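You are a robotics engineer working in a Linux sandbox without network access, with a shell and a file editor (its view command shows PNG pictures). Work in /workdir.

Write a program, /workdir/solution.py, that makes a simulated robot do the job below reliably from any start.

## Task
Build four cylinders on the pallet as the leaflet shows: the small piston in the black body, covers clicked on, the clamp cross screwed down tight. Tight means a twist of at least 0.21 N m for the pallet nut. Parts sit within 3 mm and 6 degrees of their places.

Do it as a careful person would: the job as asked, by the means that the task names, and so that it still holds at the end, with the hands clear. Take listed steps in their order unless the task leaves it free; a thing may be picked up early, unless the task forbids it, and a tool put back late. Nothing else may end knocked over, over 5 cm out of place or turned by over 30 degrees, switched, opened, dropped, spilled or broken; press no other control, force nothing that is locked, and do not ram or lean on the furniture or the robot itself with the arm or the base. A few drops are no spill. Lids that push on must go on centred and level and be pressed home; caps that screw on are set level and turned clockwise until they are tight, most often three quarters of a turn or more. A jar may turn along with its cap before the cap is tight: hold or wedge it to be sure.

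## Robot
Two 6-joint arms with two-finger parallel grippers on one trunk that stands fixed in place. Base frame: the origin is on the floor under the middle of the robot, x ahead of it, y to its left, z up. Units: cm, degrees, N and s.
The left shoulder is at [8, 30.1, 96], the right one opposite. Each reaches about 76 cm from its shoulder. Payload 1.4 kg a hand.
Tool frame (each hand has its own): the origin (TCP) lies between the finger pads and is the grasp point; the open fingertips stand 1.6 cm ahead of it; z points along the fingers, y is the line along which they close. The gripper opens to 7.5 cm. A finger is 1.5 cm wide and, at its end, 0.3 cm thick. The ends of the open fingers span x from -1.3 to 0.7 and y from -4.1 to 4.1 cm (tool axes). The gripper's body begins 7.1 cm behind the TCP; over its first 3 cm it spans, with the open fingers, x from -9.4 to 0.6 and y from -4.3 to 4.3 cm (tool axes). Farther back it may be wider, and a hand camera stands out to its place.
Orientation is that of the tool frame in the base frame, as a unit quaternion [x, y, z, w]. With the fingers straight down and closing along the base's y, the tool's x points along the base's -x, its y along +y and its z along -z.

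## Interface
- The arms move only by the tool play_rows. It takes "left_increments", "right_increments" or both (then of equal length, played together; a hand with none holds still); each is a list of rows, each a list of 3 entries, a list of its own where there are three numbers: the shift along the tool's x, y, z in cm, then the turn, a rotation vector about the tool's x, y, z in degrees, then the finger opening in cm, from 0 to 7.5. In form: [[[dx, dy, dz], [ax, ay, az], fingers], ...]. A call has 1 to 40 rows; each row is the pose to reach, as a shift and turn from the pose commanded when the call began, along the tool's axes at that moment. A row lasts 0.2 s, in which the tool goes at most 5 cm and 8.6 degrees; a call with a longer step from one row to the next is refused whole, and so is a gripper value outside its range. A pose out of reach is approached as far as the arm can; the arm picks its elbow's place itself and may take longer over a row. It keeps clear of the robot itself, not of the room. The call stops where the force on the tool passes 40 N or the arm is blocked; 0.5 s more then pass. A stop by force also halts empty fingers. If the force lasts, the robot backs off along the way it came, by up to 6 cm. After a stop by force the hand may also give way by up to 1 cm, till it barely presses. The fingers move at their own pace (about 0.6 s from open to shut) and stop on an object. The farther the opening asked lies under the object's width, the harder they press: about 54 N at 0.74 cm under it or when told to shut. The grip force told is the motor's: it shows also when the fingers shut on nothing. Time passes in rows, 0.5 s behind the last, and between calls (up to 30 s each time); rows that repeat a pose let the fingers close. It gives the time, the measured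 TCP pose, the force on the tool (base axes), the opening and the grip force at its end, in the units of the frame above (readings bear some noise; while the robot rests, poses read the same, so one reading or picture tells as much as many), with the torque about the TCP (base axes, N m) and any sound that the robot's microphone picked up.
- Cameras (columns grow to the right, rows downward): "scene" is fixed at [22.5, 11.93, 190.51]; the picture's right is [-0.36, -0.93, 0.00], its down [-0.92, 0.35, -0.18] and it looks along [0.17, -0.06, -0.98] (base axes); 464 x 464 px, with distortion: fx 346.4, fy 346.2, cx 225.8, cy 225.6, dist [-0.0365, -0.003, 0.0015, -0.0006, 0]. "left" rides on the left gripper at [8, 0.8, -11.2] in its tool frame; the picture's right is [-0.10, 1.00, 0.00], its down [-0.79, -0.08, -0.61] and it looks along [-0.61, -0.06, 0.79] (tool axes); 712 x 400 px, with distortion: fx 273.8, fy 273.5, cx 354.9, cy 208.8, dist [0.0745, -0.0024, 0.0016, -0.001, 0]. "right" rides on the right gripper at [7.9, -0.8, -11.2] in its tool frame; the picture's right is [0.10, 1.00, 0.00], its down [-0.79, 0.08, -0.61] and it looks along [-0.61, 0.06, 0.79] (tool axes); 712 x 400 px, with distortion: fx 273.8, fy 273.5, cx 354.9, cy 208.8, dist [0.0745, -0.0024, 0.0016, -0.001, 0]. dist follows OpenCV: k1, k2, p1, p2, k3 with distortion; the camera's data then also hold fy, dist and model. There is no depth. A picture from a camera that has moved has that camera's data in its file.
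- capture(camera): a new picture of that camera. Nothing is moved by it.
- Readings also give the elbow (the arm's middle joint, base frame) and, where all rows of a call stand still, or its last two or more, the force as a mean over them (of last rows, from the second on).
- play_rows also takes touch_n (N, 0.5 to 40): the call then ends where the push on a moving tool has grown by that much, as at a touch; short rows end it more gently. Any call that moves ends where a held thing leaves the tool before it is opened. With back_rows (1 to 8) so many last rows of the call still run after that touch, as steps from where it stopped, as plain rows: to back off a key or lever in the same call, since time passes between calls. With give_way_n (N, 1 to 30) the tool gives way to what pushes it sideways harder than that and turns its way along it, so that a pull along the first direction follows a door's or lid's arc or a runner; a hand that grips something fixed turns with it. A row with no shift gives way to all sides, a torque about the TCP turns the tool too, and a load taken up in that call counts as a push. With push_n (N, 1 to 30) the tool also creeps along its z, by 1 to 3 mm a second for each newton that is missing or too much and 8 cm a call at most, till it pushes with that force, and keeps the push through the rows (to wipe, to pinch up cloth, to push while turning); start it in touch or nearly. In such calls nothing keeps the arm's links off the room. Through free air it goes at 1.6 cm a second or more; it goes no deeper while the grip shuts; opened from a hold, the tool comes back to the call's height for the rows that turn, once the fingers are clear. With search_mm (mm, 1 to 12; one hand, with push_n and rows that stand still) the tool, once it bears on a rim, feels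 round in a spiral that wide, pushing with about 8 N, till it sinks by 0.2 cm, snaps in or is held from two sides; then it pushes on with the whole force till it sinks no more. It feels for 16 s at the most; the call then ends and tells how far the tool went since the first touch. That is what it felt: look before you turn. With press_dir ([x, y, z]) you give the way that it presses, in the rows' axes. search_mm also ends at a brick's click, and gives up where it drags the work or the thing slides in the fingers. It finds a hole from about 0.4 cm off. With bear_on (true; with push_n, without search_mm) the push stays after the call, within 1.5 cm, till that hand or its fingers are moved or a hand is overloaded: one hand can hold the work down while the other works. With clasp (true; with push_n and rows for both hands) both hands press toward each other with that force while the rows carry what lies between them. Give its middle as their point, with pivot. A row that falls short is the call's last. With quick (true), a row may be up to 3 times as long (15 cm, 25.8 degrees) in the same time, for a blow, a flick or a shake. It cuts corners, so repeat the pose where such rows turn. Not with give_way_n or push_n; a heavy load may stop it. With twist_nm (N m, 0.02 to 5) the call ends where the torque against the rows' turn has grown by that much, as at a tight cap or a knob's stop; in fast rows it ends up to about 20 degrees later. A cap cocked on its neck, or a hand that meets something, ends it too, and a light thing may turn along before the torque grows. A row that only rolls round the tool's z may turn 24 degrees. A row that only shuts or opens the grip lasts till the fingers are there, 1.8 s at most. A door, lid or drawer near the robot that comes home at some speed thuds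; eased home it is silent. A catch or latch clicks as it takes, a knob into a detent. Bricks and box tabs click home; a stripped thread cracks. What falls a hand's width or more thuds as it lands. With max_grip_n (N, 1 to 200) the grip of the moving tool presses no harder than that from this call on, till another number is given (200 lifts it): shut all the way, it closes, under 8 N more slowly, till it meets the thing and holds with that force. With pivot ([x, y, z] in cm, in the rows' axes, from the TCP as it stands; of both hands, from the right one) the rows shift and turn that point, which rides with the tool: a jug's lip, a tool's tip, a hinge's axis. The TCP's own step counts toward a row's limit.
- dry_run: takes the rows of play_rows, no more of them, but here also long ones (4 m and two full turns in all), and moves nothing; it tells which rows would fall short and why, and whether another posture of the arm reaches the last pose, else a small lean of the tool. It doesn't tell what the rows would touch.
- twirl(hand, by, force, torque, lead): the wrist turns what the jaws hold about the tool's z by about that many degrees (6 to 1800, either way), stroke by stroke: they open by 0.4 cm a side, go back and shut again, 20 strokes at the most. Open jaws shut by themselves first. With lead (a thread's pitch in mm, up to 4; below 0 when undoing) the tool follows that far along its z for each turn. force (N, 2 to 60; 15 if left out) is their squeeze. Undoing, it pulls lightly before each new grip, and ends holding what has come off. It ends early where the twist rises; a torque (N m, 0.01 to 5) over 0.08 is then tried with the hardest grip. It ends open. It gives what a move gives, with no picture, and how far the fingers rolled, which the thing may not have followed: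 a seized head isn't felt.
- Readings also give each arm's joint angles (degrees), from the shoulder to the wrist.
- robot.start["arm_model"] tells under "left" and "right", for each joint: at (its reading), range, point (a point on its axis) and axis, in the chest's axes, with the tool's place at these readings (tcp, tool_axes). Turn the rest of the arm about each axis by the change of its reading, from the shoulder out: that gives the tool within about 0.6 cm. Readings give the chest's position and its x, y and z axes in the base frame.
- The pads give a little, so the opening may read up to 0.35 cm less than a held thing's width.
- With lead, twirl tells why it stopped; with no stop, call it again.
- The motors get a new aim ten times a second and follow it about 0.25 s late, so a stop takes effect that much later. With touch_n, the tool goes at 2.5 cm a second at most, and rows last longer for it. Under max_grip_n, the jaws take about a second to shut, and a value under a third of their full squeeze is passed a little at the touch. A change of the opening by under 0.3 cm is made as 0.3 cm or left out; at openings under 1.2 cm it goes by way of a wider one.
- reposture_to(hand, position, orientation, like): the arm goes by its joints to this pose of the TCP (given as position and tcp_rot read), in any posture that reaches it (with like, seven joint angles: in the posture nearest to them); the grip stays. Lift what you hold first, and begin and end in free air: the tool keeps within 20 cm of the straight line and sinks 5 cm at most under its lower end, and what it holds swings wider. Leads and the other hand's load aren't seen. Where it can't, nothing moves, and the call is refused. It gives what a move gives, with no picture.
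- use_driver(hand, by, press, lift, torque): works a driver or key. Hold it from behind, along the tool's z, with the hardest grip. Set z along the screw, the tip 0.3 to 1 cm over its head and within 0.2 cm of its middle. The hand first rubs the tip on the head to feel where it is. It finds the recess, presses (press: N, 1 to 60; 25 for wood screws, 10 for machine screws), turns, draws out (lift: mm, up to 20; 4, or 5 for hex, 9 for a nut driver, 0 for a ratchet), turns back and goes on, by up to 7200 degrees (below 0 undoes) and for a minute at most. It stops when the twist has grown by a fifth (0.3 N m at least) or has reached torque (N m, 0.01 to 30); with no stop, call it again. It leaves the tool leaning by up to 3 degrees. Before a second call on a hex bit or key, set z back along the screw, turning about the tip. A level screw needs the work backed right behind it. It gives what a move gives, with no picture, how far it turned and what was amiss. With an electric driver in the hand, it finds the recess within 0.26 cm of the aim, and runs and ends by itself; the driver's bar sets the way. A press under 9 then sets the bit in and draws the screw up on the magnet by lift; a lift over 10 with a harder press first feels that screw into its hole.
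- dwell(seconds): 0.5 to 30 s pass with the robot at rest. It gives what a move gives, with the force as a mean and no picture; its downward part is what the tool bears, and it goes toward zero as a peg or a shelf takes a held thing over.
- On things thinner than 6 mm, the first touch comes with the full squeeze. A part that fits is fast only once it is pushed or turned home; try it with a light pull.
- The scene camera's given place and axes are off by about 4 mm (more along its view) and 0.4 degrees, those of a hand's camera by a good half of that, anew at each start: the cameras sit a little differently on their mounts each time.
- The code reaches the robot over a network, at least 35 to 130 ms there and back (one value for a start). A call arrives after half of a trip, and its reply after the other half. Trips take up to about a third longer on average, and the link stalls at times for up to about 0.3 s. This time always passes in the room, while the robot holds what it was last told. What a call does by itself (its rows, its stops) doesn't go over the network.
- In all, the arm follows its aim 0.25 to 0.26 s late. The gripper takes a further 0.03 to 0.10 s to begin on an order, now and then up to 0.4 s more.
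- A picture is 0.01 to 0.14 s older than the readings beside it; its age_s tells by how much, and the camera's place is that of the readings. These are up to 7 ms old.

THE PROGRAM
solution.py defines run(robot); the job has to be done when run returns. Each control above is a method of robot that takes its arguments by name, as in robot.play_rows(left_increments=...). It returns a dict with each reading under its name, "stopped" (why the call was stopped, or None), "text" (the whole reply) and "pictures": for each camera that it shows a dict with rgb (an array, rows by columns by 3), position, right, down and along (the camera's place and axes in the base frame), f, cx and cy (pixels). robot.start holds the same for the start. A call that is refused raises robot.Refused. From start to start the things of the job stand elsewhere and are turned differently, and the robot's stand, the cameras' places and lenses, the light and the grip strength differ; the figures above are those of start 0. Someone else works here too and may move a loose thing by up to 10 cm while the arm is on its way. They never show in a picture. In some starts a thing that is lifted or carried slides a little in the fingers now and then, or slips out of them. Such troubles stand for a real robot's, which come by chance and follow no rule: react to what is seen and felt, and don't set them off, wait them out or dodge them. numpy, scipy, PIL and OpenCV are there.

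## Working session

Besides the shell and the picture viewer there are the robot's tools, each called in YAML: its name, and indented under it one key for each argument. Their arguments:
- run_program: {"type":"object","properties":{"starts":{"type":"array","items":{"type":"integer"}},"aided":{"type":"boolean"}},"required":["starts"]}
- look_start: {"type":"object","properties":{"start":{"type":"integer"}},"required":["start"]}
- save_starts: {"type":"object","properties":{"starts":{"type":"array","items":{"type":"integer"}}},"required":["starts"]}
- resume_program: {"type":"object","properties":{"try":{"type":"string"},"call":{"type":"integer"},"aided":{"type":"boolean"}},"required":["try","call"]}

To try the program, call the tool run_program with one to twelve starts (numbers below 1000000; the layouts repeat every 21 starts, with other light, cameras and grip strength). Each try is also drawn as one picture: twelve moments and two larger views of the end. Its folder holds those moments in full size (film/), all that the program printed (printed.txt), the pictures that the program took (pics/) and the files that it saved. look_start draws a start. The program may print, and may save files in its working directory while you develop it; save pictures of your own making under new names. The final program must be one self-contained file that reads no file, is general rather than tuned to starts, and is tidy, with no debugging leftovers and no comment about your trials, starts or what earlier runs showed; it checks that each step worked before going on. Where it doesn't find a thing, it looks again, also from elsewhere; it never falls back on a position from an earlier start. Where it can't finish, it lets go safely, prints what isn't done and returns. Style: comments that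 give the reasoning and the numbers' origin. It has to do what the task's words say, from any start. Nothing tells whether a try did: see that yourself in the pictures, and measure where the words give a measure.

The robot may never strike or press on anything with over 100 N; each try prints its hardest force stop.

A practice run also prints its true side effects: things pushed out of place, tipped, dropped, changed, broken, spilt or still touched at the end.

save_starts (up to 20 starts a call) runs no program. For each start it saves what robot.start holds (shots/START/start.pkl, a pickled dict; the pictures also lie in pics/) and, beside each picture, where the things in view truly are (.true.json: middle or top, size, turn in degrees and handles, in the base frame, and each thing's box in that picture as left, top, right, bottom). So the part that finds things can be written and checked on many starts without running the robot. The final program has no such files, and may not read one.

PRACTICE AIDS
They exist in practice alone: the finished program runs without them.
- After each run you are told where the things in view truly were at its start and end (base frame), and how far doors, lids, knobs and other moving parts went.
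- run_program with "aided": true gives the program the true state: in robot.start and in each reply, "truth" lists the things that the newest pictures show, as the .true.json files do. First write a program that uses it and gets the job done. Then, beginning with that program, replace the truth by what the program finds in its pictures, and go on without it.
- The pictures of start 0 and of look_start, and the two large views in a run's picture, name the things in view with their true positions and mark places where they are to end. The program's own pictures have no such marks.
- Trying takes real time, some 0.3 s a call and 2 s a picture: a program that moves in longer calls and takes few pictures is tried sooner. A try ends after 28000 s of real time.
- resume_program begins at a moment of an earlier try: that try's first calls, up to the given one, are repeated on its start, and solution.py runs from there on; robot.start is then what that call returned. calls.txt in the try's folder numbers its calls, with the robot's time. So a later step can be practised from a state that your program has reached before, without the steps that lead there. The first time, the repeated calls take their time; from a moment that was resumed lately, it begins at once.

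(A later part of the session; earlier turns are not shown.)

```bash
cd /workdir && sed -n 330,713p src/s80_job.py
```

```text
            if norm(miss[:2]) < 0.13 or last:
                return
            arm.go(arm.within_reach(aim(HOVER + 0.3)), 0.8, learn=0)

    def lower(self, arm, aim, goal, slack):
        """Goes down till the part is within slack of the goal's height.  Returns False if it stays held up."""
        def above():
            return (arm.tool() - aim(goal))[2, 3]

        for attempt in range(3):
            if attempt == 2:
                # It may have slid down in the fingers, and be lower than it is thought to be.
                self.look(arm)
            if attempt and above() > slack:
                note("wiggle", above())
                arm.wiggle(aim(goal + above()))
            stopped = arm.go(aim(goal - 0.05), 0.35, learn=0)
            note("down to", goal, (arm.tool() - aim(goal))[:3, 3])
            if stopped or above() < slack:
                return not stopped
        return False

    def let_go(self, arm):
        thing = arm.eye.load
        self.world.put(thing, arm.tool() @ arm.eye.hold, 0.1)
        arm.eye.load = None
        arm.grip(thing.kind.width + LEAVE_GAP)

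    def press(self, thing, forces):
        """Presses on the part's top with both fingertips, harder and harder till it snaps.
        Returns False if it can't."""
        opening, top = thing.kind.press
        posture = self.planner.press_posture(thing.at[:3, 3] + UP * top, opening, self.working())
        if not posture:
            return False
        arm, axes = posture
        snaps = arm.snaps

        def aim(above):
            return tip_pose(thing.at[:3, 3] + UP * (top + above), axes)

        note("PRESS", thing.kind.name, arm.name, "tilt %.0f" % (180 - lean_of(aim(0))))
        self.travel(arm, arm.within_reach(aim(HOVER + 0.6)), opening)
        self.look(arm, {thing: UNSEATED})
        for above in (1.4, 0.8, 0.3):
            arm.go(aim(above), 0.5)
        arm.wiggle(aim(0))
        rest = arm.aim
        for force in forces:
            if arm.snaps > snaps or arm.play(line(arm.aim, arm.pressing(aim(-0.1), force), 0.9, 2.5)):
                break
            note("pressed", force, (arm.tool() - aim(0))[:3, 3])
        if not arm.halted:
            arm.play(line(arm.aim, rest, 1.5))
        arm.rise(3.0)
        return True

    def snaps(self):
        return sum(arm.snaps for arm in self.arms)

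    def seen_at(self, thing, seat):
        """The part's pose as the hand over it sees it, or else from two other sides; None if it isn't there.  Of a
        spring only the top shows in the body, and the rod leaves it no other place than its seat."""
        for yaw in (None, 30, -30):
            scatter = {thing: UNSEATED}
            view = self.look_at(thing.at[:2, 3], yaw, scatter) if yaw else self.look(self.working(), scatter)
            at = view.poses.get(thing) if view.shows(thing) else None
            if thing.kind is SPRING:
                share, count, _ = self.world.confirm(view, SPRING, seat.at(seat.home), [thing])
                note("spring", share, count)
                shown = share >= least_share(SPRING) and count >= 3 and view.shows(seat.parent)
                at = seat.at(seat.home) if shown else None
            # A piston that leans toward the camera or away from it looks too low or too high.
            home = at is not None and seat.fits(at) and at[2, 3] >= seat.at(seat.home)[2, 3] - 0.25
            if thing.kind in PISTONS and not (home and convincing(thing.kind, view.shares[thing], view.counts[thing])):
                return self.stance(thing, seat)
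            if at is not None:
                return at
        return None

    def stance(self, piston, seat):
        """A piston's pose from three close views of its rod, or None.  Unless it leans, it has slid home by itself."""
        top = seat.at(seat.home + 0.7 * piston.kind.height)[:3, 3]
        searches = [self.world.loose_search(self.peer(top, yaw), piston.kind, [piston]) for yaw in (40, 0, -40)]
        best = max((landed(searches, piston.kind, at) for at in seat.landings()), key=LooseFit.merit)
        note("STANCE", best.share, best.count, best.count and lean_of(best.at))
        if best.share < least_share(piston.kind):
            return None
        return best.at if lean_of(best.at) > 6 else seat.at(seat.home)

    def straighten(self, piston, seat):
        """Sets a piston upright that has jammed in its bore; pulled out, it could lift the body.
        Returns False if it can't."""
        hop = self.planner.straighten(piston, seat.at(seat.home + 0.15))
        if not (hop and self.take(hop)):
            return False
        try:
            hop.arm.go(hop.goal @ inv(hop.arm.eye.hold), 0.3, learn=0)
            self.lower(hop.arm, lambda up: moved(hop.goal @ inv(hop.arm.eye.hold), UP * up), 0, 0.3)
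        finally:
            self.let_go(hop.arm)
        self.world.put(piston, seat.at(seat.home), 0.1)
        hop.arm.rise(3.5)
        return True

    def seated(self, thing, seat, snaps):
        """Looks whether the part that was let go sits at home, and helps it there while it doesn't."""
        kind = thing.kind
        for attempt in range(4):
            at = self.seen_at(thing, seat)
            if at is None:
                note("NOT SEEN", kind.name)
                self.world.drop(thing)
                return False
            home = seat.at(seat.home)[2, 3]
            note("stands", kind.name, (at - seat.at(seat.home))[:3, 3], "lean %.1f" % lean_of(at))
            clicked = kind is not COVER or self.snaps() > snaps or attempt and at[2, 3] < home + 0.1
            if clicked and seat.fits(at):
                thing.at[2, 3] = home
                return True
            if kind is NUT:
                raise Trouble(f"the nut sticks {at[2, 3] - home:.1f} cm above the clamp cross")
            if attempt == 3 or not seat.holds(at):
                break
            if kind in PISTONS:
                self.world.lay(thing, at, LYING)
                if self.straighten(thing, seat):
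                    continue
                # It may not stand as it seemed to.  No other one must come before it has been looked for anew.
                self.world.drop(thing)
                return False
            thing.at[2, 3] = max(at[2, 3], home)
            # Covers snap at 15 to 25 N; whatever else hangs needs only a nudge.
            if not self.press(thing, (12, 16, 20, 24, 28) if kind is COVER else (4 + 3 * attempt,)):
                break
            if self.snaps() > snaps:
                thing.at[2, 3] = home
        self.world.lay(thing, at)
        thing.placed = False
        return False

    def start_thread(self, arm):
        """Turns the nut up to 60 degrees in the grip that brought it, so that it can be let go."""
        nut, hold = arm.tool() @ arm.eye.hold, arm.eye.hold
        arcs = [nut @ upright(0, 0, -0.15, -by) @ inv(hold) for by in np.arange(7.5, 61, 7.5)]
        stretch, spare = arm.strain(np.array(arcs))
        count = max(1, np.cumprod((stretch < 50.5) & (spare > 3)).sum())
        arm.play([arm.trimmed(arm.errors.read(arm.within_reach(at))) for at in arcs[:count]], twist_nm=0.15)

    def screw_down(self, nut, seat):
        """Turns the nut clockwise about the post, stroke by stroke, till it is tight."""
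        arm, tilt, end, start = self.planner.strokes(seat.at(seat.home)[:3, 3])

        def yaw_now():
            return wrap(yaw_of(arm.tool()) + 180)

        def at(yaw, up=0.0):
            return Grip(NUT).pose(pose((*seat.at(0)[:2, 3], nut.at[2, 3] + up)), orient(yaw, tilt))

        def arc(yaws, up=0.0):
            return [arm.trimmed(arm.errors.read(at(yaw, up))) for yaw in yaws]

        def steps(to, step):
            return np.linspace(yaw_now(), to, int(abs(to - yaw_now()) / step) + 2)[1:]

        def twist():
            """The mean of the last two readings, since each bears the joints' friction."""
            return np.mean(([0, 0] + twists)[-2:])

        note("strokes", arm.name, tilt, start, end)
        self.travel(arm, arm.within_reach(at(start, 3.0)), NUT.width + SWING_GAP)
        self.look(arm, {nut: UNSEATED})
        arm.go(at(start, 0.4), 0.8)
        idle, twists, turned = [], [], 0.0
        # The thread is 0.75 cm long at a pitch of 0.125 cm: six turns.
        while turned < 9 * 360:
            view = self.look(arm, {nut: UNSEATED})
            nut.at[2, 3] = view.poses.get(nut, nut.at)[2, 3]
            note("STROKE", "turned %.0f" % turned, "height %.2f" % (nut.at - seat.parent.at)[2, 3], idle[-1:])
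            arm.settle(at(start), 0.12, 0.2, 3)
            arm.grip(0)
            if not -0.5 < arm.width - NUT.width < 0.2:
                raise Trouble("the fingers missed the nut")
            # The twist grows by 0.017 N m a degree once the nut bears, so the last bit is felt in small steps.
            if twists or arm.play(arc(steps(end, 7.5), -0.15), twist_nm=0.15):
                for _ in range(40):
                    if yaw_now() < end + 3 or twist() > TIGHT:
                        break
                    arm.play(arc([yaw_now() - 4 - 6 * max(twists[-1:] + [0])]))
                    twists.append(arm.torque[2] - np.median(idle or [0.05]))
                    note("twist", yaw_now(), twists[-1])
            else:
                idle.append(arm.torque[2])
            stroke, self.twist = start - yaw_now(), twist()
            if twists:
                arm.play([arm.reading])
                twists = twists if twists[-1] > 0.1 else []
            arm.grip(NUT.width + SWING_GAP)
            turned += stroke
            nut.at[2, 3] = max(nut.at[2, 3] - 0.125 * stroke / 360, seat.at(seat.home)[2, 3])
            if self.twist > TIGHT:
                arm.rise(3.5)
                return
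            arm.play(arc(np.r_[steps(start - 6, 8.0), start - 2, start, start]))
        raise Trouble("the nut doesn't get tight")

    def deliver(self, hop, seat):
        """Carries the part in the fingers to its seat and lets it go there."""
        thing, arm = hop.thing, hop.arm
        try:
            self.insert(arm, seat, yaw_of(hop.goal))
            if thing.kind is NUT:
                self.start_thread(arm)
        except Dropped:
            # If it was already on its way into the seat, it has most likely fallen in.
            off = (arm.tool() @ arm.eye.hold - seat.at(seat.entry))[:3, 3]
            if norm(off[:2]) > 0.3 or off[2] > 0:
                raise
        self.let_go(arm)
        thing.placed = True
        self.world.stir(seat.parent, 0.03)
        if thing.kind not in (COVER, NUT):
            thing.at[2, 3] = seat.at(seat.home)[2, 3]
        arm.rise(3.5)

    def put_down(self, arm, at):
        """Leaves the part in the fingers at this pose.  One that leans will settle, and has to be looked for again."""
        thing = arm.eye.load

        def aim(above):
            # At a steep tilt, making up for a part that hangs askew would bring the camera down on the bench.
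            clear = carry(at @ inv(arm.eye.hold), HOUSING)[:, 2].min() > TABLE_Z + 0.15
            return arm.within_reach(moved(at @ inv(arm.eye.hold if clear else arm.eye.first), UP * above), 51.55)

        self.travel(arm, arm.within_reach(aim(HOVER)))
        self.look(arm)
        arm.go(aim(1.0), 0.5)
        arm.go(aim(0.4), 0.5, 0.7)
        if not self.lower(arm, aim, 0, 0.4):
            raise Trouble(f"something is under the {thing.kind.name}")
        self.let_go(arm)
        thing.at[2, 3] = at[2, 3]
        if thing.kind.fallen(at):
            self.world.drop(thing)
        arm.rise(3.5)
        self.look(arm)

    def recover(self, arm, origin):
        """Gets the hand empty after a trouble: a part that it still holds goes back where it came from."""
        eye = arm.eye
        for _ in range(3):
            thing = eye.load
            try:
                if thing and arm.width < 0.4:
                    note("DROPPED", thing.kind.name, (arm.tool() @ eye.hold)[:3, 3])
                    thing.at, eye.load = arm.tool() @ eye.hold, None
                    self.world.drop(thing)
                elif thing and arm.width < eye.girth - 0.6:
                    # The pallet has slid so far that the fingers have caught its post by the thin end.
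                    note("THREAD", arm.width)
                    eye.girth = arm.width
                    slide = SHOULDER + 0.7 - carry(inv(eye.hold), PAD)[2]
                    eye.first = eye.taken = eye.hold = eye.hold @ pose(-UP * slide)
                if eye.load:
                    arm.rise(3.0)
                    self.look(arm)
                    self.put_down(arm, origin)
                return
            except Trouble:
                note("RECOVER", __import__("sys").exception())
                continue
        if eye.load:
            # As a last resort it is set down on whatever is under it.
            thing = eye.load
            arm.go(moved(arm.tool(), UP * (TABLE_Z - thing.kind.lowest(arm.tool() @ eye.hold))), 0.5, touch_n=6)
            self.let_go(arm)
            self.world.drop(thing)

    def carry_out(self, hop, seat=None):
        """One hop.  Whatever goes wrong in it, the hand is empty afterwards."""
        self.world.in_vain.append((hop.thing.kind, hop.thing.at[:2, 3].copy(), yaw_of(hop.axes) + 180))
        try:
            if self.take(hop):
                self.world.in_vain.pop()
                hop.arm.go(moved(hop.arm.tool(), UP * 1.2), 0.6, learn=0)
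                self.look(hop.arm)
                self.deliver(hop, seat) if hop.last else self.put_down(hop.arm, hop.goal)
        except Trouble:
            self.recover(self.working(), hop.thing.at)
            raise

    def bring(self, seat):
        """Brings a part to its seat.  After a failure, grips from another side are liked best."""
        thing, failures, snaps = None, 0, self.snaps()
        for _ in range(24):
            try:
                thing = self.trace(seat) or thing
                if not (thing in self.world.things and thing.placed):
                    hop = self.choose(seat, (0, 30, -30)[failures % 3])
                    thing = hop.thing
                    self.carry_out(hop, seat)
                if thing.placed and seat.kind is NUT:
                    self.screw_down(thing, seat)
                if thing.placed and self.seated(thing, seat, snaps):
                    seat.thing = thing
                    return
            except Trouble as trouble:
                note("FAILURE", trouble)
                failures += 1
                if failures == 8 or isinstance(trouble, Hopeless):
                    raise
                self.draw_back()
        raise Trouble(f"the {seat.kind.name} doesn't stay in its place")

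    def draw_back(self):
        """Opens the empty hand a little and lifts it off whatever it has met."""
        arm = self.working()
        if arm not in self.parked and arm.tool()[2, 3] < TABLE_Z + 12:
            arm.grip(arm.width + 0.6)
            arm.rise(3.0)

    def draw_in(self):
        """Brings those parts nearer that the growing work could put out of reach."""
        for _ in range(8):
            try:
                self.trace()
                room = self.planner.final_room()
                needed = [t for kind in KINDS[2:] if self.world.placed(kind) < kind.count for t in self.free(kind)]
                hop = self.make_way([t for t in needed if not t.kind.fallen(t.at)
                                     and self.planner.least_cost(t.kind, t.at, room) > HOP_COST], 2)
                if not hop:
                    return
                self.carry_out(hop)
            except Trouble:
                note("FAILURE", __import__("sys").exception())
                self.draw_back()

    def fill(self, seats):
        """The far seats come first, so that the hand needn't reach over what it has just placed."""
        self.draw_in()
        for seat in sorted(seats, key=lambda seat: -seat.at(0)[0, 3]):
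            self.bring(seat)
        del self.to_do[0]
        return [seat.thing for seat in seats]

    def build(self):
        """The leaflet's steps, in its order."""
        middle, rod_top = (0, 0), BORE_FLOOR + LARGE_PISTON.height
        # The heights of entry are those of the pins' tips, the rings' rims and the chamfer in the bore.
        [pallet] = self.fill([Seat(PALLET, self.world.all_of(BASE)[0], middle, BASE_TOP, 2.51)])
        bodies = self.fill([Seat(BODIES[stuff], pallet, spot, DECK, 1.56) for spot, stuff in NESTS])
        self.fill([Seat(SMALL_PISTON if body.kind is BODIES[BLACK] else LARGE_PISTON, body, middle, BORE_FLOOR, 2.8,
                        slack=0.8) for body in bodies])
        # Fingertips that open in the bore wedge there and lift the body, and the soft arm may sag by 0.5 cm.  So a
        # spring is let go over the rim, with at least half its length on the rod, and drops down that.
        self.fill([Seat(SPRING, body, middle, BORE_FLOOR + HEAD_TOP, rod_top, BODY_TOP + 0.4, 0.6) for body in bodies])
        # A cover is let go with its plug 0.15 cm in the body, and pressed home from above.
        self.fill([Seat(COVER, body, middle, BODY_TOP - PLUG, rod_top, BODY_TOP - 0.15) for body in bodies])
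        # The cross comes down to the covers.  The nut meets its thread at 7.8 cm, and bears on the hub at 7.12.
        self.fill([Seat(CROSS, pallet, middle, 4.9, POST_TOP)])
        self.fill([Seat(NUT, pallet, middle, 7.12, POST_TOP, 7.8, 0.2)])

    def retire(self):
        """Takes the hands away from the work, empty, whatever has happened before."""
        for arm in sorted(self.arms, key=lambda arm: arm in self.parked):
            try:
                if arm.eye.load:
                    self.recover(arm, arm.eye.load.at)
                self.draw_back()
                self.park(arm)
            except Trouble as trouble:
                print(f"The {arm.name} hand isn't back at its side, since {trouble}.")


def run(robot):
    job = Job(robot)
    try:
        job.survey()
        job.build()
        print(f"The four cylinders are built: {job.snaps()} clicks were heard, and the nut took {job.twist:.2f} N m.")
    except Exception as trouble:
        print(f"Stopped, since {trouble}.  Not done: {', '.join(job.to_do)}.")
        note("TROUBLE", trouble, "" if isinstance(trouble, Trouble) else __import__("traceback").format_exc())
    job.retire()
```

```bash
cd /workdir && cat src/s75_plan.py
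```

```text
# ---------------------------------------------------------------- planning the grips
# Straight down, the arms reach only 49 cm, so most grips are tilted.  A part stays upright only if it is put down
# with the tilt that it was taken with.  Where no tilt suits both ends, it is put down in between and taken anew.

TILTS = np.r_[np.arange(0.0, 50, 5), np.arange(50, 69, 2)]
YAWS = np.arange(-180.0, 180, 5)
GRIP_AXES = np.array([[orient(yaw, tilt) for yaw in YAWS] for tilt in TILTS])
# To stand a fallen part up, the fingers may point back as well; beyond 50 degrees the gripper's body meets the bench.
SWINGS = np.arange(-50.0, 66, 5)
SWING_AXES = np.array([[orient(yaw, tilt) for yaw in YAWS] for tilt in SWINGS])
# One more putting down and taking up costs as much as a grip with no room to spare.
HOP_COST = 6.0
# How much wider than a part the fingers stand when they come down on it, let it go, and swing back round the nut.
TAKE_GAP, LEAVE_GAP, SWING_GAP = 1.8, 1.0, 2.2
# A part comes to rest this far over its seat before it is lined up.
HOVER = 1.9


def tip_pose(place, axes, over=FINGER_CORNER):
    """The tool's poses, for the given axes, that have the lowest finger corner as high as place and a point over it."""
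    out = np.zeros(axes.shape[:-2] + (4, 4))
    out[..., :3, :3], out[..., 3, 3] = axes, 1
    out[..., :2, 3] = place[:2] - (axes @ over)[..., :2]
    out[..., 2, 3] = place[2] - (axes @ FINGER_CORNER)[..., 2]
    return out


class Grip:
    """How a part lies between the fingers.  What is too far away for a firm grip is pinched at a steeper tilt, as much
    higher up as the camera needs to clear the bench.  The straight arm (51.5 cm) may then fall short by what the
    fingertips still catch, and by the 0.4 cm to which its reach is known.
    Friction lets it come no nearer its aim than 0.25 cm."""

    def __init__(self, kind, far=False):
        self.height, self.point = kind.finger_heights[0], PAD + UP * 0.35 * far
        self.lift = (kind.finger_heights[1] - self.height) * far
        self.opening = kind.width + TAKE_GAP
        self.stretch, self.slack = (52.45 + 0.15 * kind.width, 0.25) if far else (50.7, 0.1)

    def pose(self, at, axes):
        """The tool's poses that hold a part at this pose; the axes are those for a part that stands upright."""
        poses = tip_pose(UP * self.height, axes, self.point)
        poses[..., 2, 3] += np.clip(HOUSING_ROOM + 0.02 - poses[..., 2, :] @ np.r_[HOUSING[0], 1], 0, self.lift)
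        return pose(at[:3, 3], leaning(at)) @ poses


class Pinch:
    """A grip from above on a round part that lies anyhow.  The fingertips go no more than depth under its axis."""

    def __init__(self, kind, gap, depth, lower):
        self.kind, self.opening, self.depth, self.slack = kind, kind.width + gap, depth, 0.1
        self.height = min(np.mean(kind.finger_heights) - 0.35, 3.0) - lower
        self.waist = UP * (self.height + 0.7)

    @staticmethod
    def over(place, floor, axes):
        """The tool's poses that have the pads' middle at the place, or as near to it as the floor allows."""
        out = tip_pose(place, axes, PAD)
        tips = np.minimum(axes @ FINGER_CORNER, axes @ FAR_CORNER)[..., 2]
        out[..., 2, 3] = np.maximum(place[2] - (axes @ PAD)[..., 2], floor + 0.15 - tips)
        return out

    def pose(self, at, axes):
        """The same for a part at this pose, with the axes turned so that the fingers close square to it."""
        y = unit(axes[..., 1] - (axes[..., 1] @ at[:3, 2])[..., None] * at[:3, 2])
        x = unit(np.cross(y, axes[..., 2]))
        place = carry(at, self.waist)
        floor = max(self.kind.lowest(at), TABLE_Z, place[2] - self.depth - 0.15)
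        return self.over(place, floor, np.stack([x, y, np.cross(x, y)], -1))


class Hop:
    """One carrying of a part: the arm, its grip, the tool's axes at the start, and the part's pose at the end."""

    def __init__(self, cost, thing, arm, grip, axes, goal, last):
        self.cost, self.thing, self.arm, self.grip = cost, thing, arm, grip
        self.axes, self.goal, self.last = axes, goal, last


def cheapest(hops):
    return min((hop for hop in hops if hop and np.isfinite(hop.cost)), key=lambda hop: hop.cost, default=None)


def pose_costs(arm, poses, room, opening, rise, askew=0.0, stretch_liked=48.0, stretch_most=50.7):
    """What the poses for all tilts and yaws cost at one place, from which the hand also has to rise; infinite where
    they can't be taken.  The yaw liked best is askew from the arm's own bearing."""
    stretch, spare = arm.strain(poses)
    above = arm.strain(poses + pose(UP * rise) - np.eye(4))[0]
    can = (stretch < stretch_most) & (above < stretch_most + 0.5) & (spare > 4)
    gap = np.zeros(can.shape)
    gap[can] = room.clearance(poses[can], hand_points(opening))
    out = poses[0, :, :3, 3].mean(0) - root_of(arm.side)
    off = wrap(YAWS - np.degrees(np.arctan2(out[1], out[0])) - askew)
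    tilt = np.degrees(np.arctan2(-poses[..., 2, 0], -poses[..., 2, 2]))
    cost = (((tilt - 22) / 25) ** 2 + (off / 70) ** 2 + (np.maximum(stretch - stretch_liked, 0) / 2) ** 2
            + (np.maximum(1.5 - gap, 0) / 0.5) ** 2 + (np.maximum(14 - spare, 0) / 10) ** 2)
    return np.where(can & (gap > 0.3), cost, np.inf)


def join(take, leave):
    """For each turn of the part (in steps of YAWS from 0): the best pair of grips' cost, tilt and first yaw."""
    count = len(YAWS)
    later = (np.arange(count)[:, None] + np.arange(count)) % count
    both = (take[:, None, :] + leave[:, later]).transpose(1, 0, 2).reshape(count, -1)
    return both.min(1), *np.unravel_index(both.argmin(1), take.shape)


def free_turns(kind, needed):
    """For each turn as in join: nothing where it is the needed one, and else an infinite cost."""
    if not kind.period:
        return np.zeros(len(YAWS))
    return np.where(abs(wrap(YAWS + 180 - needed, kind.period)) <= 2.5, 0, np.inf)


class Planner:
    def __init__(self, world, arms):
        self.world, self.arms = world, arms

    def room(self, without=(), axis=None):
        """The room between the standing things.  What stands on the given axis belongs between the fingers."""
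        columns = np.concatenate([columns_of(t) for t in self.world.standing() if t not in without])
        return Room(columns if axis is None else columns[norm(columns[:, :2] - axis[:2], axis=1) > 0.4])

    def room_round(self, thing, without=()):
        """The room for the hand that takes the thing."""
        own = columns_of(thing)
        own = own[np.resize(norm(thing.kind.columns[:, :2], axis=1) > 0.4, len(own))]
        others = [columns_of(t) for t in self.world.standing() if t is not thing and t not in without]
        return Room(np.concatenate([own] + others))

    def final_room(self):
        """The room beside the finished work."""
        base = self.world.all_of(BASE)[0]
        stacks = carry(base.at, [(x, y, 6.8) for (x, y), _ in NESTS])
        pallet = Thing(PALLET, moved(base.at, UP * BASE_TOP), None)
        return Room(np.r_[columns_of(base), columns_of(pallet), np.c_[stacks, [2.0] * 4]])

    def costs(self, kind, at, room, gap=TAKE_GAP, rise=4.5, askew=0, far=False):
        """For each arm, what its grips on a part at this pose cost.
        Glare can hide a part from one side, so the yaws with which a hand has come there in vain cost more."""
        grip = Grip(kind, far)
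        poses = grip.pose(at, GRIP_AXES)
        again = sum(np.maximum(1.5 - abs(wrap(YAWS - yaw)) / 25, 0)
                    for other, place, yaw in self.world.in_vain if other is kind and norm(place - at[:2, 3]) < 2)
        return {arm: pose_costs(arm, poses, room, kind.width + gap, rise, askew, stretch_most=grip.stretch) + again
                for arm in self.arms}

    def least_cost(self, kind, at, room, far=False):
        return min(costs.min() for costs in self.costs(kind, at, room, far=far).values())

    def spots(self, thing, room, liked, apart=5.0, count=6):
        """A few free places on the bench near the liked one, each with the cost of the turns (as in join): infinite
        where the thing doesn't fit."""
        world, kind = self.world, thing.kind
        # What the thing covers now is bench too.
        covered = [norm(world.cells - c[:2], axis=-1) < c[3] + 2.0 for c in columns_of(thing)]
        bare = cv2.morphologyEx((world.bare | np.any(covered, 0)).astype(np.uint8), cv2.MORPH_CLOSE, np.ones((3, 3)))
        inside = cv2.distanceTransform(np.pad(bare, 1), cv2.DIST_L2, 5)[1:-1, 1:-1]
        places = world.cells[world.safe & (inside > (6.5 if kind is PALLET else kind.radius + 1.5))]
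        points = load_points(kind, np.eye(4)) * [1, 1, 0, 0] + [0, 0, 0.05, 0]
        yaws = yaw_of(thing.at) + YAWS + 180 if kind.period else np.zeros(1)
        places = places[np.argsort(norm(places - liked, axis=1))]
        found = []
        while len(places) and len(found) < count:
            poses = np.array([upright(*places[0], TABLE_Z, yaw) for yaw in yaws])
            cells = np.rint(np.array([carry(at, points[:, :3])[:, :2] for at in poses]) - world.cells[0, 0]).astype(int)
            cells = cells.clip(0, np.array(bare.shape) - 1)
            # That leaves room for the open fingers, and for the centimetre by which a long move may miss.
            fits = room.clearance(poses, points) > 2.2
            fits &= bare[cells[..., 0], cells[..., 1]].all(1)
            if fits.any():
                found.append((pose(poses[0, :3, 3]), np.where(np.broadcast_to(fits, YAWS.shape), 0, np.inf)))
            places = places[norm(places - places[0], axis=1) > (apart if fits.any() else 1.5)]
        return found

    def hop(self, thing, takes, leaves, rest, goal, last=False, far=False):
        """The cheapest hop to the goal's place, where rest is the cost from each turn on."""
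        hops, grip = [], Grip(thing.kind, far)
        for arm in self.arms:
            cost, tilt, yaw = join(takes[arm], leaves[arm])
            k = (cost + rest).argmin()
            end = upright(*goal[:3, 3], yaw_of(leaning(thing.at).T @ thing.at[:3, :3]) + YAWS[k] + 180)
            hops.append(Hop((cost + rest)[k], thing, arm, grip, GRIP_AXES[tilt[k], yaw[k]], end, last))
        return cheapest(hops)

    def plan(self, thing, goal, rise, relay, askew):
        """The first hop of the cheapest way to bring the thing to its goal pose, or None."""
        kind, count = thing.kind, len(YAWS)
        right_turn = free_turns(kind, yaw_of(goal) - yaw_of(thing.at))
        takes = self.costs(kind, thing.at, self.room_round(thing), askew=askew)
        leaves = self.costs(kind, goal, self.room([thing], goal[:3, 3]), LEAVE_GAP, rise, askew)
        hops = [self.hop(thing, takes, leaves, right_turn, goal, True)]
        if relay and not (hops[0] and hops[0].cost < HOP_COST + 2):
            room = self.room([thing])
            # The nearer the middle between the arms, the more grips there are; the pallet mostly needs room to turn.
            spots = self.spots(thing, room, [44.0, 30.0] if kind is PALLET else [38.0, np.clip(thing.at[1, 3], -8, 8)])
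            grips = [self.costs(kind, at, room, askew=askew) for at, _ in spots]
            later = (np.arange(count)[:, None] + np.arange(count)) % count

            def onward(a, b, rest):
                """The cost from each turn at a, by one more hop to b, where rest is the cost from each turn on."""
                return HOP_COST + (np.min([join(a[arm], b[arm])[0] for arm in self.arms], 0) + rest[later]).min(1)

            rests = [fits + onward(a, leaves, right_turn) for a, (_, fits) in zip(grips, spots)]
            for _ in range(2 if kind.period else 1):
                rests = [fits + np.min([rest] + [onward(a, b, r) for b, r in zip(grips, rests)], 0)
                         for a, (_, fits), rest in zip(grips, spots, rests)]
            hops += [self.hop(thing, takes, grip, rest, at) for (at, _), grip, rest in zip(spots, grips, rests)]
        return cheapest(hops)

    def straighten(self, thing, goal):
        """The hop that sets a leaning part upright where it is, without turning it, or None."""
        leaves = self.costs(thing.kind, goal, self.room([thing], goal[:3, 3]), LEAVE_GAP)
        takes = self.costs(thing.kind, thing.at, self.room_round(thing))
        return self.hop(thing, takes, leaves, np.where(YAWS == -180, 0, np.inf), goal, True)

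    def aside(self, thing, keep_off=None):
        """A hop, by whatever grip, to a place on the bench from which the thing can be taken at any time, or None.
        With keep_off, that place is out of the way of a hand that takes this other thing."""
        kind, here, room, final = thing.kind, self.room_round(thing), self.room([thing]), self.final_room()
        root = min((root_of(arm.side)[:2] for arm in self.arms), key=lambda root: norm(thing.at[:2, 3] - root))
        out = thing.at[:2, 3] - root
        spots = [(at, fits + self.least_cost(kind, at, final))
                 for at, fits in self.spots(thing, room, root + unit(out) * min(norm(out), 54), 4.0, 16)
                 if norm((at - thing.at)[:2, 3]) > 3 and (not keep_off or norm((at - keep_off.at)[:2, 3]) > 20)]
        for far in (False, True):
            takes = self.costs(kind, thing.at, here, far=far)
            if any(np.isfinite(costs).any() for costs in takes.values()):
                hop = cheapest(self.hop(thing, takes, self.costs(kind, at, room, far=far), rest, at, far=far)
                               for at, rest in spots)
                if hop:
                    return hop
        return None

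    def make_way(self, thing):
        """A hop that brings the thing nearer, or else one that takes a loose part out of the way to it."""
        hop = self.aside(thing)
        near = sorted((t for t in self.world.standing() if not t.placed and 0 < norm((t.at - thing.at)[:2, 3]) < 20),
                      key=lambda t: -norm((t.at - thing.at)[:2, 3]))
        for far in () if hop else (False, True):
            def reached(without):
                return np.isfinite(self.least_cost(thing.kind, thing.at, self.room_round(thing, without), far))

            if reached(near):
                for other in list(near):
                    near = near if not reached(set(near) - {other}) else [t for t in near if t is not other]
                return cheapest(self.aside(other, thing) for other in near)
        return hop

    def stand_up(self, thing):
        """A hop toward standing a fallen round part up.  Where it lies close by something, the fingers open less, go
        less deep, or take a piston's rod nearer the head."""
        lowers = (0, 1.0, 1.8) if thing.kind in PISTONS else (0,)
        hops = (cheapest(self.turn_over(thing, Pinch(thing.kind, gap, depth, lower)) for lower in lowers)
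                for gap, depth in ((TAKE_GAP, 2.0), (TAKE_GAP / 3, 2.0), (TAKE_GAP / 3, 0.3)))
        return next(filter(None, hops), None)

    def turn_over(self, thing, grip):
        """The hop that swings the hand about the line on which its fingers close, till the part stands.  Where no swing
        is long enough, the part is laid on its side nearer the robot, for the next one."""
        kind, axis = thing.kind, thing.at[:3, 2]
        here, room, opening = self.room_round(thing), self.room([thing]), grip.opening
        poses = grip.pose(thing.at, SWING_AXES)
        # The fingers have to close across the part's axis, and not on a wider piece of it.
        shut = hand_points(kind.width + 0.3) * [1, 1, 1, 0] + [0, 0, 0, 1]
        x, y, z, _ = np.einsum("tyij,pj->ityp", inv(thing.at) @ poses, shut)
        met = np.any([(np.hypot(x, y) < r + 0.1) & (-0.2 < z) & (z < top + 0.2) for _, _, r, top in kind.columns],
                     (0, -1))
        square = (abs(SWING_AXES[..., 1] @ axis) < 0.045) & ~met
        # The lean that is left, for each first tilt, first yaw and last tilt.
        ahead = np.degrees(np.arctan2(np.c_[np.cos(np.radians(YAWS)), np.sin(np.radians(YAWS))] @ axis[:2], axis[2]))
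        left = abs(wrap(ahead[:, None] + SWINGS[:, None, None] - SWINGS))
        on_side = pose(axes=turn([0, 95, 0]))
        endings = ((grip.waist[2], np.where(left <= kind.rights, 8 * (left / kind.rights) ** 2, np.inf)),
                   (-kind.lowest(on_side @ pose(-grip.waist)), np.where(abs(left - 95) <= 8, 5 * HOP_COST, np.inf)))
        hops = []
        for arm in self.arms:
            takes = np.where(square, pose_costs(arm, poses, here, opening, 4.5), np.inf)
            for spot, _ in self.spots(thing, room, [37.0, 22.0 * arm.side], 7.0, 4) if np.isfinite(takes).any() else ():
                for height, rest in endings:
                    ends = Pinch.over(spot[:3, 3] + UP * height, TABLE_Z, SWING_AXES)
                    leaves = pose_costs(arm, ends, room, opening, 4.5)
                    cost = takes[..., None] + leaves.min(1) + rest
                    tilt, yaw, last = np.unravel_index(cost.argmin(), cost.shape)
                    end = ends[last, leaves[last].argmin()]
                    goal = end @ inv(poses[tilt, yaw]) @ thing.at
                    low = min(kind.lowest(goal), carry(end, [FINGER_CORNER, FAR_CORNER])[:, 2].min() - 0.1)
                    goal = moved(goal, UP * (TABLE_Z - low))
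                    hops.append(Hop(cost.min(), thing, arm, grip, SWING_AXES[tilt, yaw], goal, False))
        return cheapest(hops)

    def press_posture(self, place, opening, liked):
        """The arm and the tool's axes for pressing down at a place, or None.  The soft wrist gives way least where it
        stands over the fingertips, as it does at a tilt of 12 degrees."""
        poses, room = tip_pose(place, GRIP_AXES), self.room(axis=place)
        costs = np.array([pose_costs(arm, poses, room, opening, HOVER) + (arm is not liked) for arm in self.arms])
        costs += ((TILTS[:, None] - 12) / 8) ** 2
        which, tilt, yaw = np.unravel_index(costs.argmin(), costs.shape)
        return (self.arms[which], GRIP_AXES[tilt, yaw]) if np.isfinite(costs.min()) else None

    def view_posture(self, place, askew, liked):
        """The arm and the tool's pose that have a place 7 cm ahead of the open fingertips, or None."""
        poses, room = tip_pose(place + UP * 6.5, GRIP_AXES, UP * 8.5), self.room()
        costs = np.array([pose_costs(arm, poses, room, 7.5, 0, askew) + 2 * (arm is not liked) for arm in self.arms])
        which, tilt, yaw = np.unravel_index(costs.argmin(), costs.shape)
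        return (self.arms[which], poses[tilt, yaw]) if np.isfinite(costs.min()) else None

    def strokes(self, place):
        """The arm, the tilt and the last and first yaw of the strokes that turn the nut: up to 120 degrees long, and
        well short of the arm's full stretch, where a small turn of the hand makes the elbow swing."""
        poses, room, options = Grip(NUT).pose(pose(place), GRIP_AXES), self.room(axis=place), []
        for arm in self.arms:
            costs = pose_costs(arm, poses, room, NUT.width + SWING_GAP, 3.0, 0, 46.5)
            for count in (25, 21, 17, 13, 9, 5):
                worst = np.lib.stride_tricks.sliding_window_view(costs, count, axis=1).max(-1)
                row, column = np.unravel_index(worst.argmin(), worst.shape)
                options.append((worst.min() + 50 / count, arm, TILTS[row], YAWS[column], YAWS[column + count - 1]))
        cost, *best = min(options, key=lambda option: option[0])
        if not np.isfinite(cost):
            raise Hopeless("there is no room to turn the nut")
        return best
```

```bash
cd /workdir && cat src/s70_arm.py; cat src/s50_kin.py
```

```text
# ---------------------------------------------------------------- moving an arm


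class Trouble(Exception):
    """A step didn't work out; the text says how."""


class Dropped(Trouble):
    """The part has left the fingers."""


class Hopeless(Trouble):
    """Trying again wouldn't help."""


OUT_OF_REACH = "out of reach"
# The joints' stiffness (N m per radian): the torque that they read over the angle by which they lag.
STIFFNESS = np.array([80.0, 80.0, 80.0, 10.0, 10.0, 10.0])
# So many pictures in a row have to be steady before a single one is trusted.
STEADY_PICTURES = 14


def between(a, b, share):
    return pose(a[:3, 3] + share * (b - a)[:3, 3], a[:3, :3] @ turn(share * turn_of(inv(a) @ b)))


def rows_needed(a, b, length, angle=8.2):
    return int(max(1, np.ceil(norm((b - a)[:3, 3]) / length), np.ceil(norm(turn_of(inv(a) @ b)) / angle)))


def line(a, b, length, angle=8.2):
    count = rows_needed(a, b, length, angle)
    return [between(a, b, (k + 1) / count) for k in range(count)]


class Arm:
    """One arm.  Poses are true ones unless they are called readings; the aim is the reading last commanded."""

    def __init__(self, robot, world, name):
        self.robot, self.world, self.name, self.side = robot, world, name, 1 if name == "left" else -1
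        self.take(robot.start)
        self.aim, self.opening, self.trim, self.halted = self.reading, 7.5, np.zeros(6), False
        self.snaps, self.checks = 0, STEADY_PICTURES
        self.eye = world.add_eye(self.side, inv(self.reading) @ Picture(robot.start["pictures"][name]).read)
        self.errors = self.eye.errors

    def take(self, reply):
        def read(what):
            return np.array(reply[f"{self.name}_{what}"], float)

        self.reading = pose(read("position"), Rotation.from_quat(read("tcp_rot")).as_matrix())
        self.force, self.torque, self.width = read("contact_force"), read("wrist_torque"), float(read("gripper_width"))
        self.text = reply["text"]

    def tool(self):
        return self.errors.true(self.reading)

    def strain(self, poses):
        """For tool poses: the wrist's distance from the shoulder, and how far the joints are from their stops."""
        offsets, front, back = self.errors.parts(joints_for(self.side, self.reading)[0], self.errors.values)
        q, stretch = joints_for(self.side, inv(front) @ poses @ inv(back))
        q = q - offsets
        return stretch, np.minimum(q - JOINT_LOW, JOINT_HIGH - q).min(-1)

    def play(self, readings, opening=None, **options):
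        """Commands one reading per row.  Returns why the arm stopped early, or None."""
        self.opening = self.opening if opening is None else float(np.clip(opening, 0, 7.5))
        readings = [within_ranges(self.side, at) for at in readings]
        # A row may be 5 cm and 8.6 degrees long.
        readings = [at for a, b in zip([self.aim] + readings[:-1], readings) for at in line(a, b, 4.9, 8.5)]
        for first in range(0, len(readings), 40):
            steps = [step_of(inv(self.aim) @ at) for at in readings[first:first + 40]]
            rows = [[step[:3].tolist(), step[3:].tolist(), self.opening] for step in steps]
            try:
                reply = self.robot.play_rows(**{self.name + "_increments": rows}, **options)
            except self.robot.Refused as refusal:
                raise Trouble(f"a move was refused: {refusal}")
            self.take(reply)
            self.aim, self.eye.opening = readings[first + len(rows) - 1], self.width
            self.snaps += bool(re.search("heard.*(snap|click)", self.text))
            # A row that falls short ends the call too.
            stopped = reply["stopped"] or (OUT_OF_REACH if OUT_OF_REACH in self.text else None)
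            if stopped:
                self.aim, self.trim, self.halted = self.reading, np.zeros(6), True
            if self.eye.load and self.opening == 0 and self.width < self.eye.girth - 0.6:
                raise Dropped(f"the {self.eye.load.kind.name} left the fingers")
            if stopped:
                return stopped
        return None

    def grip(self, opening, **options):
        self.play([self.aim], opening, **options)

    def trimmed(self, reading):
        """The command for a reading.  A nearly straight arm keeps its stretch, since the least change swings the elbow,
        and friction then throws the hand up or down."""
        at = pose(reading[:3, 3] + self.trim[:3], turn(self.trim[3:]) @ reading[:3, :3])
        wanted, stretch = joints_for(self.side, np.array([reading, at]))[1]
        return moved(at, (wanted - stretch) * (wanted > 51.3) * self.outward(at))

    def outward(self, at):
        return unit((at[:3, 3] - root_of(self.side)) * [1, 1, 0])

    def go(self, at, length=1.0, learn=1.0, opening=None, **options):
        """A straight, short move.  Friction holds each joint some 0.3 degrees off its command; what that leaves over
        (or the share of it in learn) is added to the next commands."""
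        reading = self.errors.read(at)
        stopped = self.play(line(self.aim, self.trimmed(reading), length, 6.0), opening, **options)
        if not stopped:
            self.learn(reading, learn)
        return stopped

    def learn(self, reading, share):
        left_over = turn_of(reading @ inv(self.reading))
        self.trim[:3] = np.clip(self.trim[:3] + share * (reading - self.reading)[:3, 3], -1.6, 1.6)
        self.trim[3:] = np.clip(self.trim[3:] + 0.7 * share * left_over * (abs(left_over) > 0.3), -2.5, 2.5)

    def settle(self, at, level, height, tries=4, length=0.6):
        """Goes there, and again till the tool is within level of the place and within height of its height."""
        for _ in range(tries):
            miss = (self.tool() - at)[:3, 3]
            if norm(miss[:2]) < level and abs(miss[2]) < height and norm(turn_of(inv(at) @ self.tool())) < 0.8:
                break
            if self.go(at, length):
                raise Trouble(f"the {self.name} hand met something")

    def straining(self, reading, force):
        """The command that makes the soft joints push with this force (N, base axes) while held at a reading."""
        q = joints_for(self.side, reading)[0]
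        slopes = [(tool_for(self.side, q + 0.1 * e) - tool_for(self.side, q))[:3, 3] / 100 / np.radians(0.1)
                  for e in np.eye(6)]
        return tool_for(self.side, q + np.degrees(np.array(slopes) @ force / STIFFNESS))

    def pushing(self, at, force):
        return self.trimmed(self.straining(self.errors.read(at), force))

    def pressing(self, at, force):
        """The command for a firm push downward.  The robot stops where its soft wrist is bent by 9 degrees, which takes
        1.6 N m.  So the push leans till its line passes within 5 cm of the wrist."""
        reach = (at - joint_frames(self.side, joints_for(self.side, at)[0])[3])[:3, 3]
        lever = reach * [1, 1, 0]
        return self.pushing(at, force * (unit(lever) * max(0, norm(lever) - 5) / -reach[2] - UP))

    def wiggle(self, at):
        """Presses down with 3 N and circles twice with up to 0.8 N, which frees the joints from their friction and lets
        a part find its chamfer.  A command that merely lies lower would push outward nearly as hard as down."""
        sizes = np.r_[np.linspace(0.2, 0.8, 6), [0.8] * 8, 0.5, 0.2]
        forces = [turn(UP * 360 / 7 * k)[:, 0] * size - UP * min(3, 1 + k) for k, size in enumerate(sizes)]
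        return self.play([self.pushing(at, force) for force in forces])

    def rise(self, by):
        """Straight up.
        A stop leaves the robot's own command known to a centimetre only; in free air the tool shows it."""
        self.go(self.within_reach(moved(self.tool(), UP * by)), 0.9, learn=0)
        if self.halted:
            self.aim, self.halted = self.reading, False

    def within_reach(self, at, stretch=51.1):
        """The pose, drawn toward the shoulder if need be."""
        for _ in range(4):
            at = moved(at, min(0, stretch - self.strain(at)[0]) * self.outward(at))
        return at

    def travel(self, goal, room, opening=None):
        """A long move through free air.  Where a row falls short, the rest of the way is planned anew."""
        heavy = bool(self.eye.load) and self.eye.load.kind is PALLET
        for _ in range(3):
            rows = self.route(goal, room, opening)
            stopped = self.play([self.straining(at, UP * PALLET_WEIGHT) for at in rows] if heavy else rows, opening)
            if stopped != OUT_OF_REACH:
                break
        if stopped:
            raise Trouble(f"the {self.name} hand was stopped on its way: {stopped}")
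        if self.halted:
            self.aim, self.halted = self.reading, False
        self.trim = np.r_[(self.aim - self.reading)[:3, 3], turn_of(self.aim @ inv(self.reading)) * heavy]

    def route(self, goal, room, opening):
        """Straight up, across by the joints as low as the things allow, and straight down to the goal."""
        start = self.tool()
        points = hand_points(max(self.width, opening or 0))
        if self.eye.load:
            points = np.r_[points, load_points(self.eye.load.kind, self.eye.hold)]
        # A part may have been moved unseen, so nothing passes lower than the tallest of them (4.6 cm) and 1 cm more.
        lowest = max(max(min(at[2, 3], 88.0), at[2, 3] + TABLE_Z + 5.6 - carry(at, points[:, :3])[:, 2].min())
                     for at in (start, goal))
        for height in np.arange(lowest, 104, 1.0):
            ends = [self.within_reach(moved(at, UP * max(0, height - at[2, 3]))) for at in (start, goal)]
            q0, q1 = [joints_for(self.side, self.errors.read(at))[0] for at in ends]
            across = np.array([tool_for(self.side, q0 + share * (q1 - q0)) for share in np.linspace(0, 1, 31)])
            true = [self.errors.true(at) @ inv(at) for at in (across[0], across[-1])]
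            path = [between(*true, share) @ at for share, at in zip(np.linspace(0, 1, 31), across)]
            # On the move the tool strays from its command by up to a centimetre.
            if room.clearance(np.array(path), points, 1.2).min() > 1.5:
                break
        else:
            raise Trouble("there is no free way for the hand")
        # The first and the last row are short, to start and end gently.
        length = 3.6 if self.eye.load else 4.5
        pace = np.cumsum([0] + [max(norm((b - a)[:3, 3]) / length, norm(turn_of(inv(a) @ b)) / 7.8)
                                for a, b in zip(across[:-1], across[1:])])
        total = pace[-1]
        marks = np.r_[0.4, np.linspace(0.4, total - 0.4, int(total + 0.2) + 1)[1:], total] if total > 1 else [total]
        last = self.errors.read(goal)
        up = line(self.aim, across[0], 2.0) if ends[0][2, 3] > start[2, 3] + 0.3 else []
        over = [tool_for(self.side, q0 + share * (q1 - q0)) for share in np.interp(marks, pace, np.linspace(0, 1, 31))]
        down = line(across[-1], last, 1.6) if ends[1][2, 3] > goal[2, 3] + 0.05 else []
        rows = up + over + down
        return rows + rows[-1:]

    def capture(self):
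        return self.robot.capture(camera=self.name)["pictures"][self.name]

    def picture(self):
        """A picture and its reading.  After a move the wrist may tremble for a second, which throws a picture off by
        degrees though the readings hardly show it.
        So each is checked against a second one, till enough in a row have been steady."""
        data = self.capture()
        for _ in range(5 if self.checks > 0 else 0):
            before, data = data, self.capture()
            note("    drift", drift(before, data))
            if drift(before, data) < 1.0:
                break
            self.checks = STEADY_PICTURES
            self.play([self.aim] * 2)
            data = self.capture()
        self.checks -= 1
        return data, self.reading

    def look(self, scatter=None):
        """A picture, taken into what is known.  One that doesn't fit is taken again; if the fixed things still don't
        show where they should, the arm's errors are greater than was thought."""
        for attempt in range(3):
            view = self.world.open_view(self.eye, *self.picture())
            self.world.learn(view, scatter)
            if not view.astray(fixed=attempt > 0) or attempt == 2:
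                return view
            self.checks = max(self.checks, 2)
            self.play([self.aim] * 2)
            if attempt:
                self.world.unsettle(self.eye)


# ---------------------------------------------------------------- the arms' geometry
# Lengths are those of robot.start["arm_model"].  side is +1 for the left arm and -1 for the right one.

UPPER_ARM, FOREARM, FOREARM_BEND, WRIST_LINK = 26.4, 25.225, 13.76, 7.4
SHOULDER_OUT = 2.0
WRIST_TO_TCP = np.array([4.4, 0.0, 16.63])
# The joints' ranges, less a degree.
JOINT_LOW, JOINT_HIGH = np.array([-100, -80, 3, -87, 3, -117]), np.array([100, 100, 170, 87, 177, 117])


def root_of(side):
    return np.array([6.0, 30.0 * side, 96.0])


def orient(yaw, tilt):
    """Tool axes with the fingers closing on a level line, tipped up from straight down by tilt, toward yaw."""
    return turn([0, 0, yaw]) @ turn([0, -tilt, 0]) @ np.diag([-1.0, 1.0, -1.0])


def joint_frames(side, q):
    """The frame behind each joint; the joints turn about their z, y, y, y, x and z."""
    links = (pose(root_of(side), turn([0, 0, -side * q[0]])),
             pose((SHOULDER_OUT, 0, 0), turn([0, q[1], 0])),
             pose((0, 0, UPPER_ARM), turn([0, q[2] - FOREARM_BEND, 0])),
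             pose((0, 0, FOREARM), turn([0, q[3] + FOREARM_BEND, 0])),
             pose((0, 0, WRIST_LINK), turn([-side * (q[4] - 90), 0, 0])),
             pose((0, 0, 0), turn([0, 0, -side * q[5]])))
    return list(itertools.accumulate(links, np.matmul))


def tool_for(side, q):
    return joint_frames(side, q)[-1] @ pose(WRIST_TO_TCP)


def joints_for(side, at):
    """Joint angles for tool poses, and how far from the shoulder they put the wrist (cm).  Toward a pose out of reach
    the elbow stays 4 degrees short of straight."""
    x, z = at[..., :3, 0], at[..., :3, 2]
    w = at[..., :3, 3] - at[..., :3, :3] @ WRIST_TO_TCP - root_of(side)
    ahead = unit(w * [1, 1, 0])
    across = np.cross(UP, ahead)
    pitch = np.arctan2((z * ahead).sum(-1), -z[..., 2])
    r = norm(w[..., :2], axis=-1) - SHOULDER_OUT - WRIST_LINK * np.sin(pitch)
    h = w[..., 2] + WRIST_LINK * np.cos(pitch)
    stretch = np.hypot(r, h)
    bend = np.arccos(np.clip((stretch ** 2 - UPPER_ARM ** 2 - FOREARM ** 2) / (2 * UPPER_ARM * FOREARM), -1, 0.9976))
    shoulder = np.arctan2(r, h) - np.arctan2(FOREARM * np.sin(bend), UPPER_ARM + FOREARM * np.cos(bend))
    unrolled = -(ahead * np.cos(pitch)[..., None] + UP * np.sin(pitch)[..., None])
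    roll = np.arctan2((x * np.cross(z, unrolled)).sum(-1), (x * unrolled).sum(-1))
    q = np.degrees([-side * np.arctan2(w[..., 1], w[..., 0]), shoulder, bend, np.pi - pitch - shoulder - bend,
                    side * np.arcsin(np.clip((z * across).sum(-1), -1, 1)), -side * roll])
    return np.moveaxis(q, 0, -1) + [0, 0, FOREARM_BEND, -FOREARM_BEND, 90, 0], stretch


def within_ranges(side, at):
    """The pose, or one near it that the arm can take."""
    q, stretch = joints_for(side, at)
    if stretch < 51.59 and (JOINT_LOW <= q).all() and (q <= JOINT_HIGH).all():
        return at
    return tool_for(side, q.clip(JOINT_LOW, JOINT_HIGH))


class Errors:
    """Why a hand isn't where it is read: offsets of the joints, the arm's root and the tool, and sag under weight.

    The last six numbers take up what is left over in one posture; they fade as the arm leaves it.
    """

    # Their standard deviations, in degrees and cm.  Together they make the 2 to 6 degrees and the few millimetres
    # by which the tool is said to be off.
    SPREAD = np.r_[[1.5, 1.5, 1.5, 3.5, 3.5, 3.5],  # the joints' offsets
                   [0.6] * 3, [0.6] * 3,  # the root's shift and turn
                   [0.25] * 3, [0.4] * 3,  # the tool's shift and turn
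                   [0.6] * 3,  # the sag of the shoulder, the elbow and the wrist
                   [0.07] * 3, [0.12] * 3]  # the shift and turn that are left over
    LOCAL = slice(21, 27)

    def __init__(self, side):
        self.side, self.values, self.posture = side, np.zeros(len(self.SPREAD)), np.zeros(6)

    def fading(self, q):
        return np.exp(-norm(q - self.posture) / 25.0)

    def parts(self, q, values):
        """The joints' offsets, and the poses in front of and behind the arm."""
        frames = joint_frames(self.side, q)
        # The shoulder, the elbow and the wrist sag by the level distance to the hand; 40 cm gives the stated number.
        levers = [(frames[5][:3, 3] + 8 * frames[5][:3, 2] - f[:3, 3]) @ frames[0][:3, 0] / 40 for f in frames[1:4]]
        root = pose(root_of(self.side))
        return (values[:6] + np.r_[0, values[18:21] * levers, 0, 0], root @ step_pose(values[6:12]) @ inv(root),
                step_pose(values[12:18] + values[self.LOCAL] * self.fading(q)))

    def true(self, read, values=None):
        q = joints_for(self.side, read)[0]
        offsets, front, back = self.parts(q, self.values if values is None else values)
        return front @ tool_for(self.side, q + offsets) @ inv(tool_for(self.side, q)) @ read @ back

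    def read(self, true):
        """The reading at which the tool is truly at this pose, or as near to it as the arm's length allows."""
        q = joints_for(self.side, true)[0]
        for _ in range(3):
            offsets, front, back = self.parts(q, self.values)
            q = joints_for(self.side, inv(front) @ true @ inv(back))[0] - offsets
        return tool_for(self.side, q)
```

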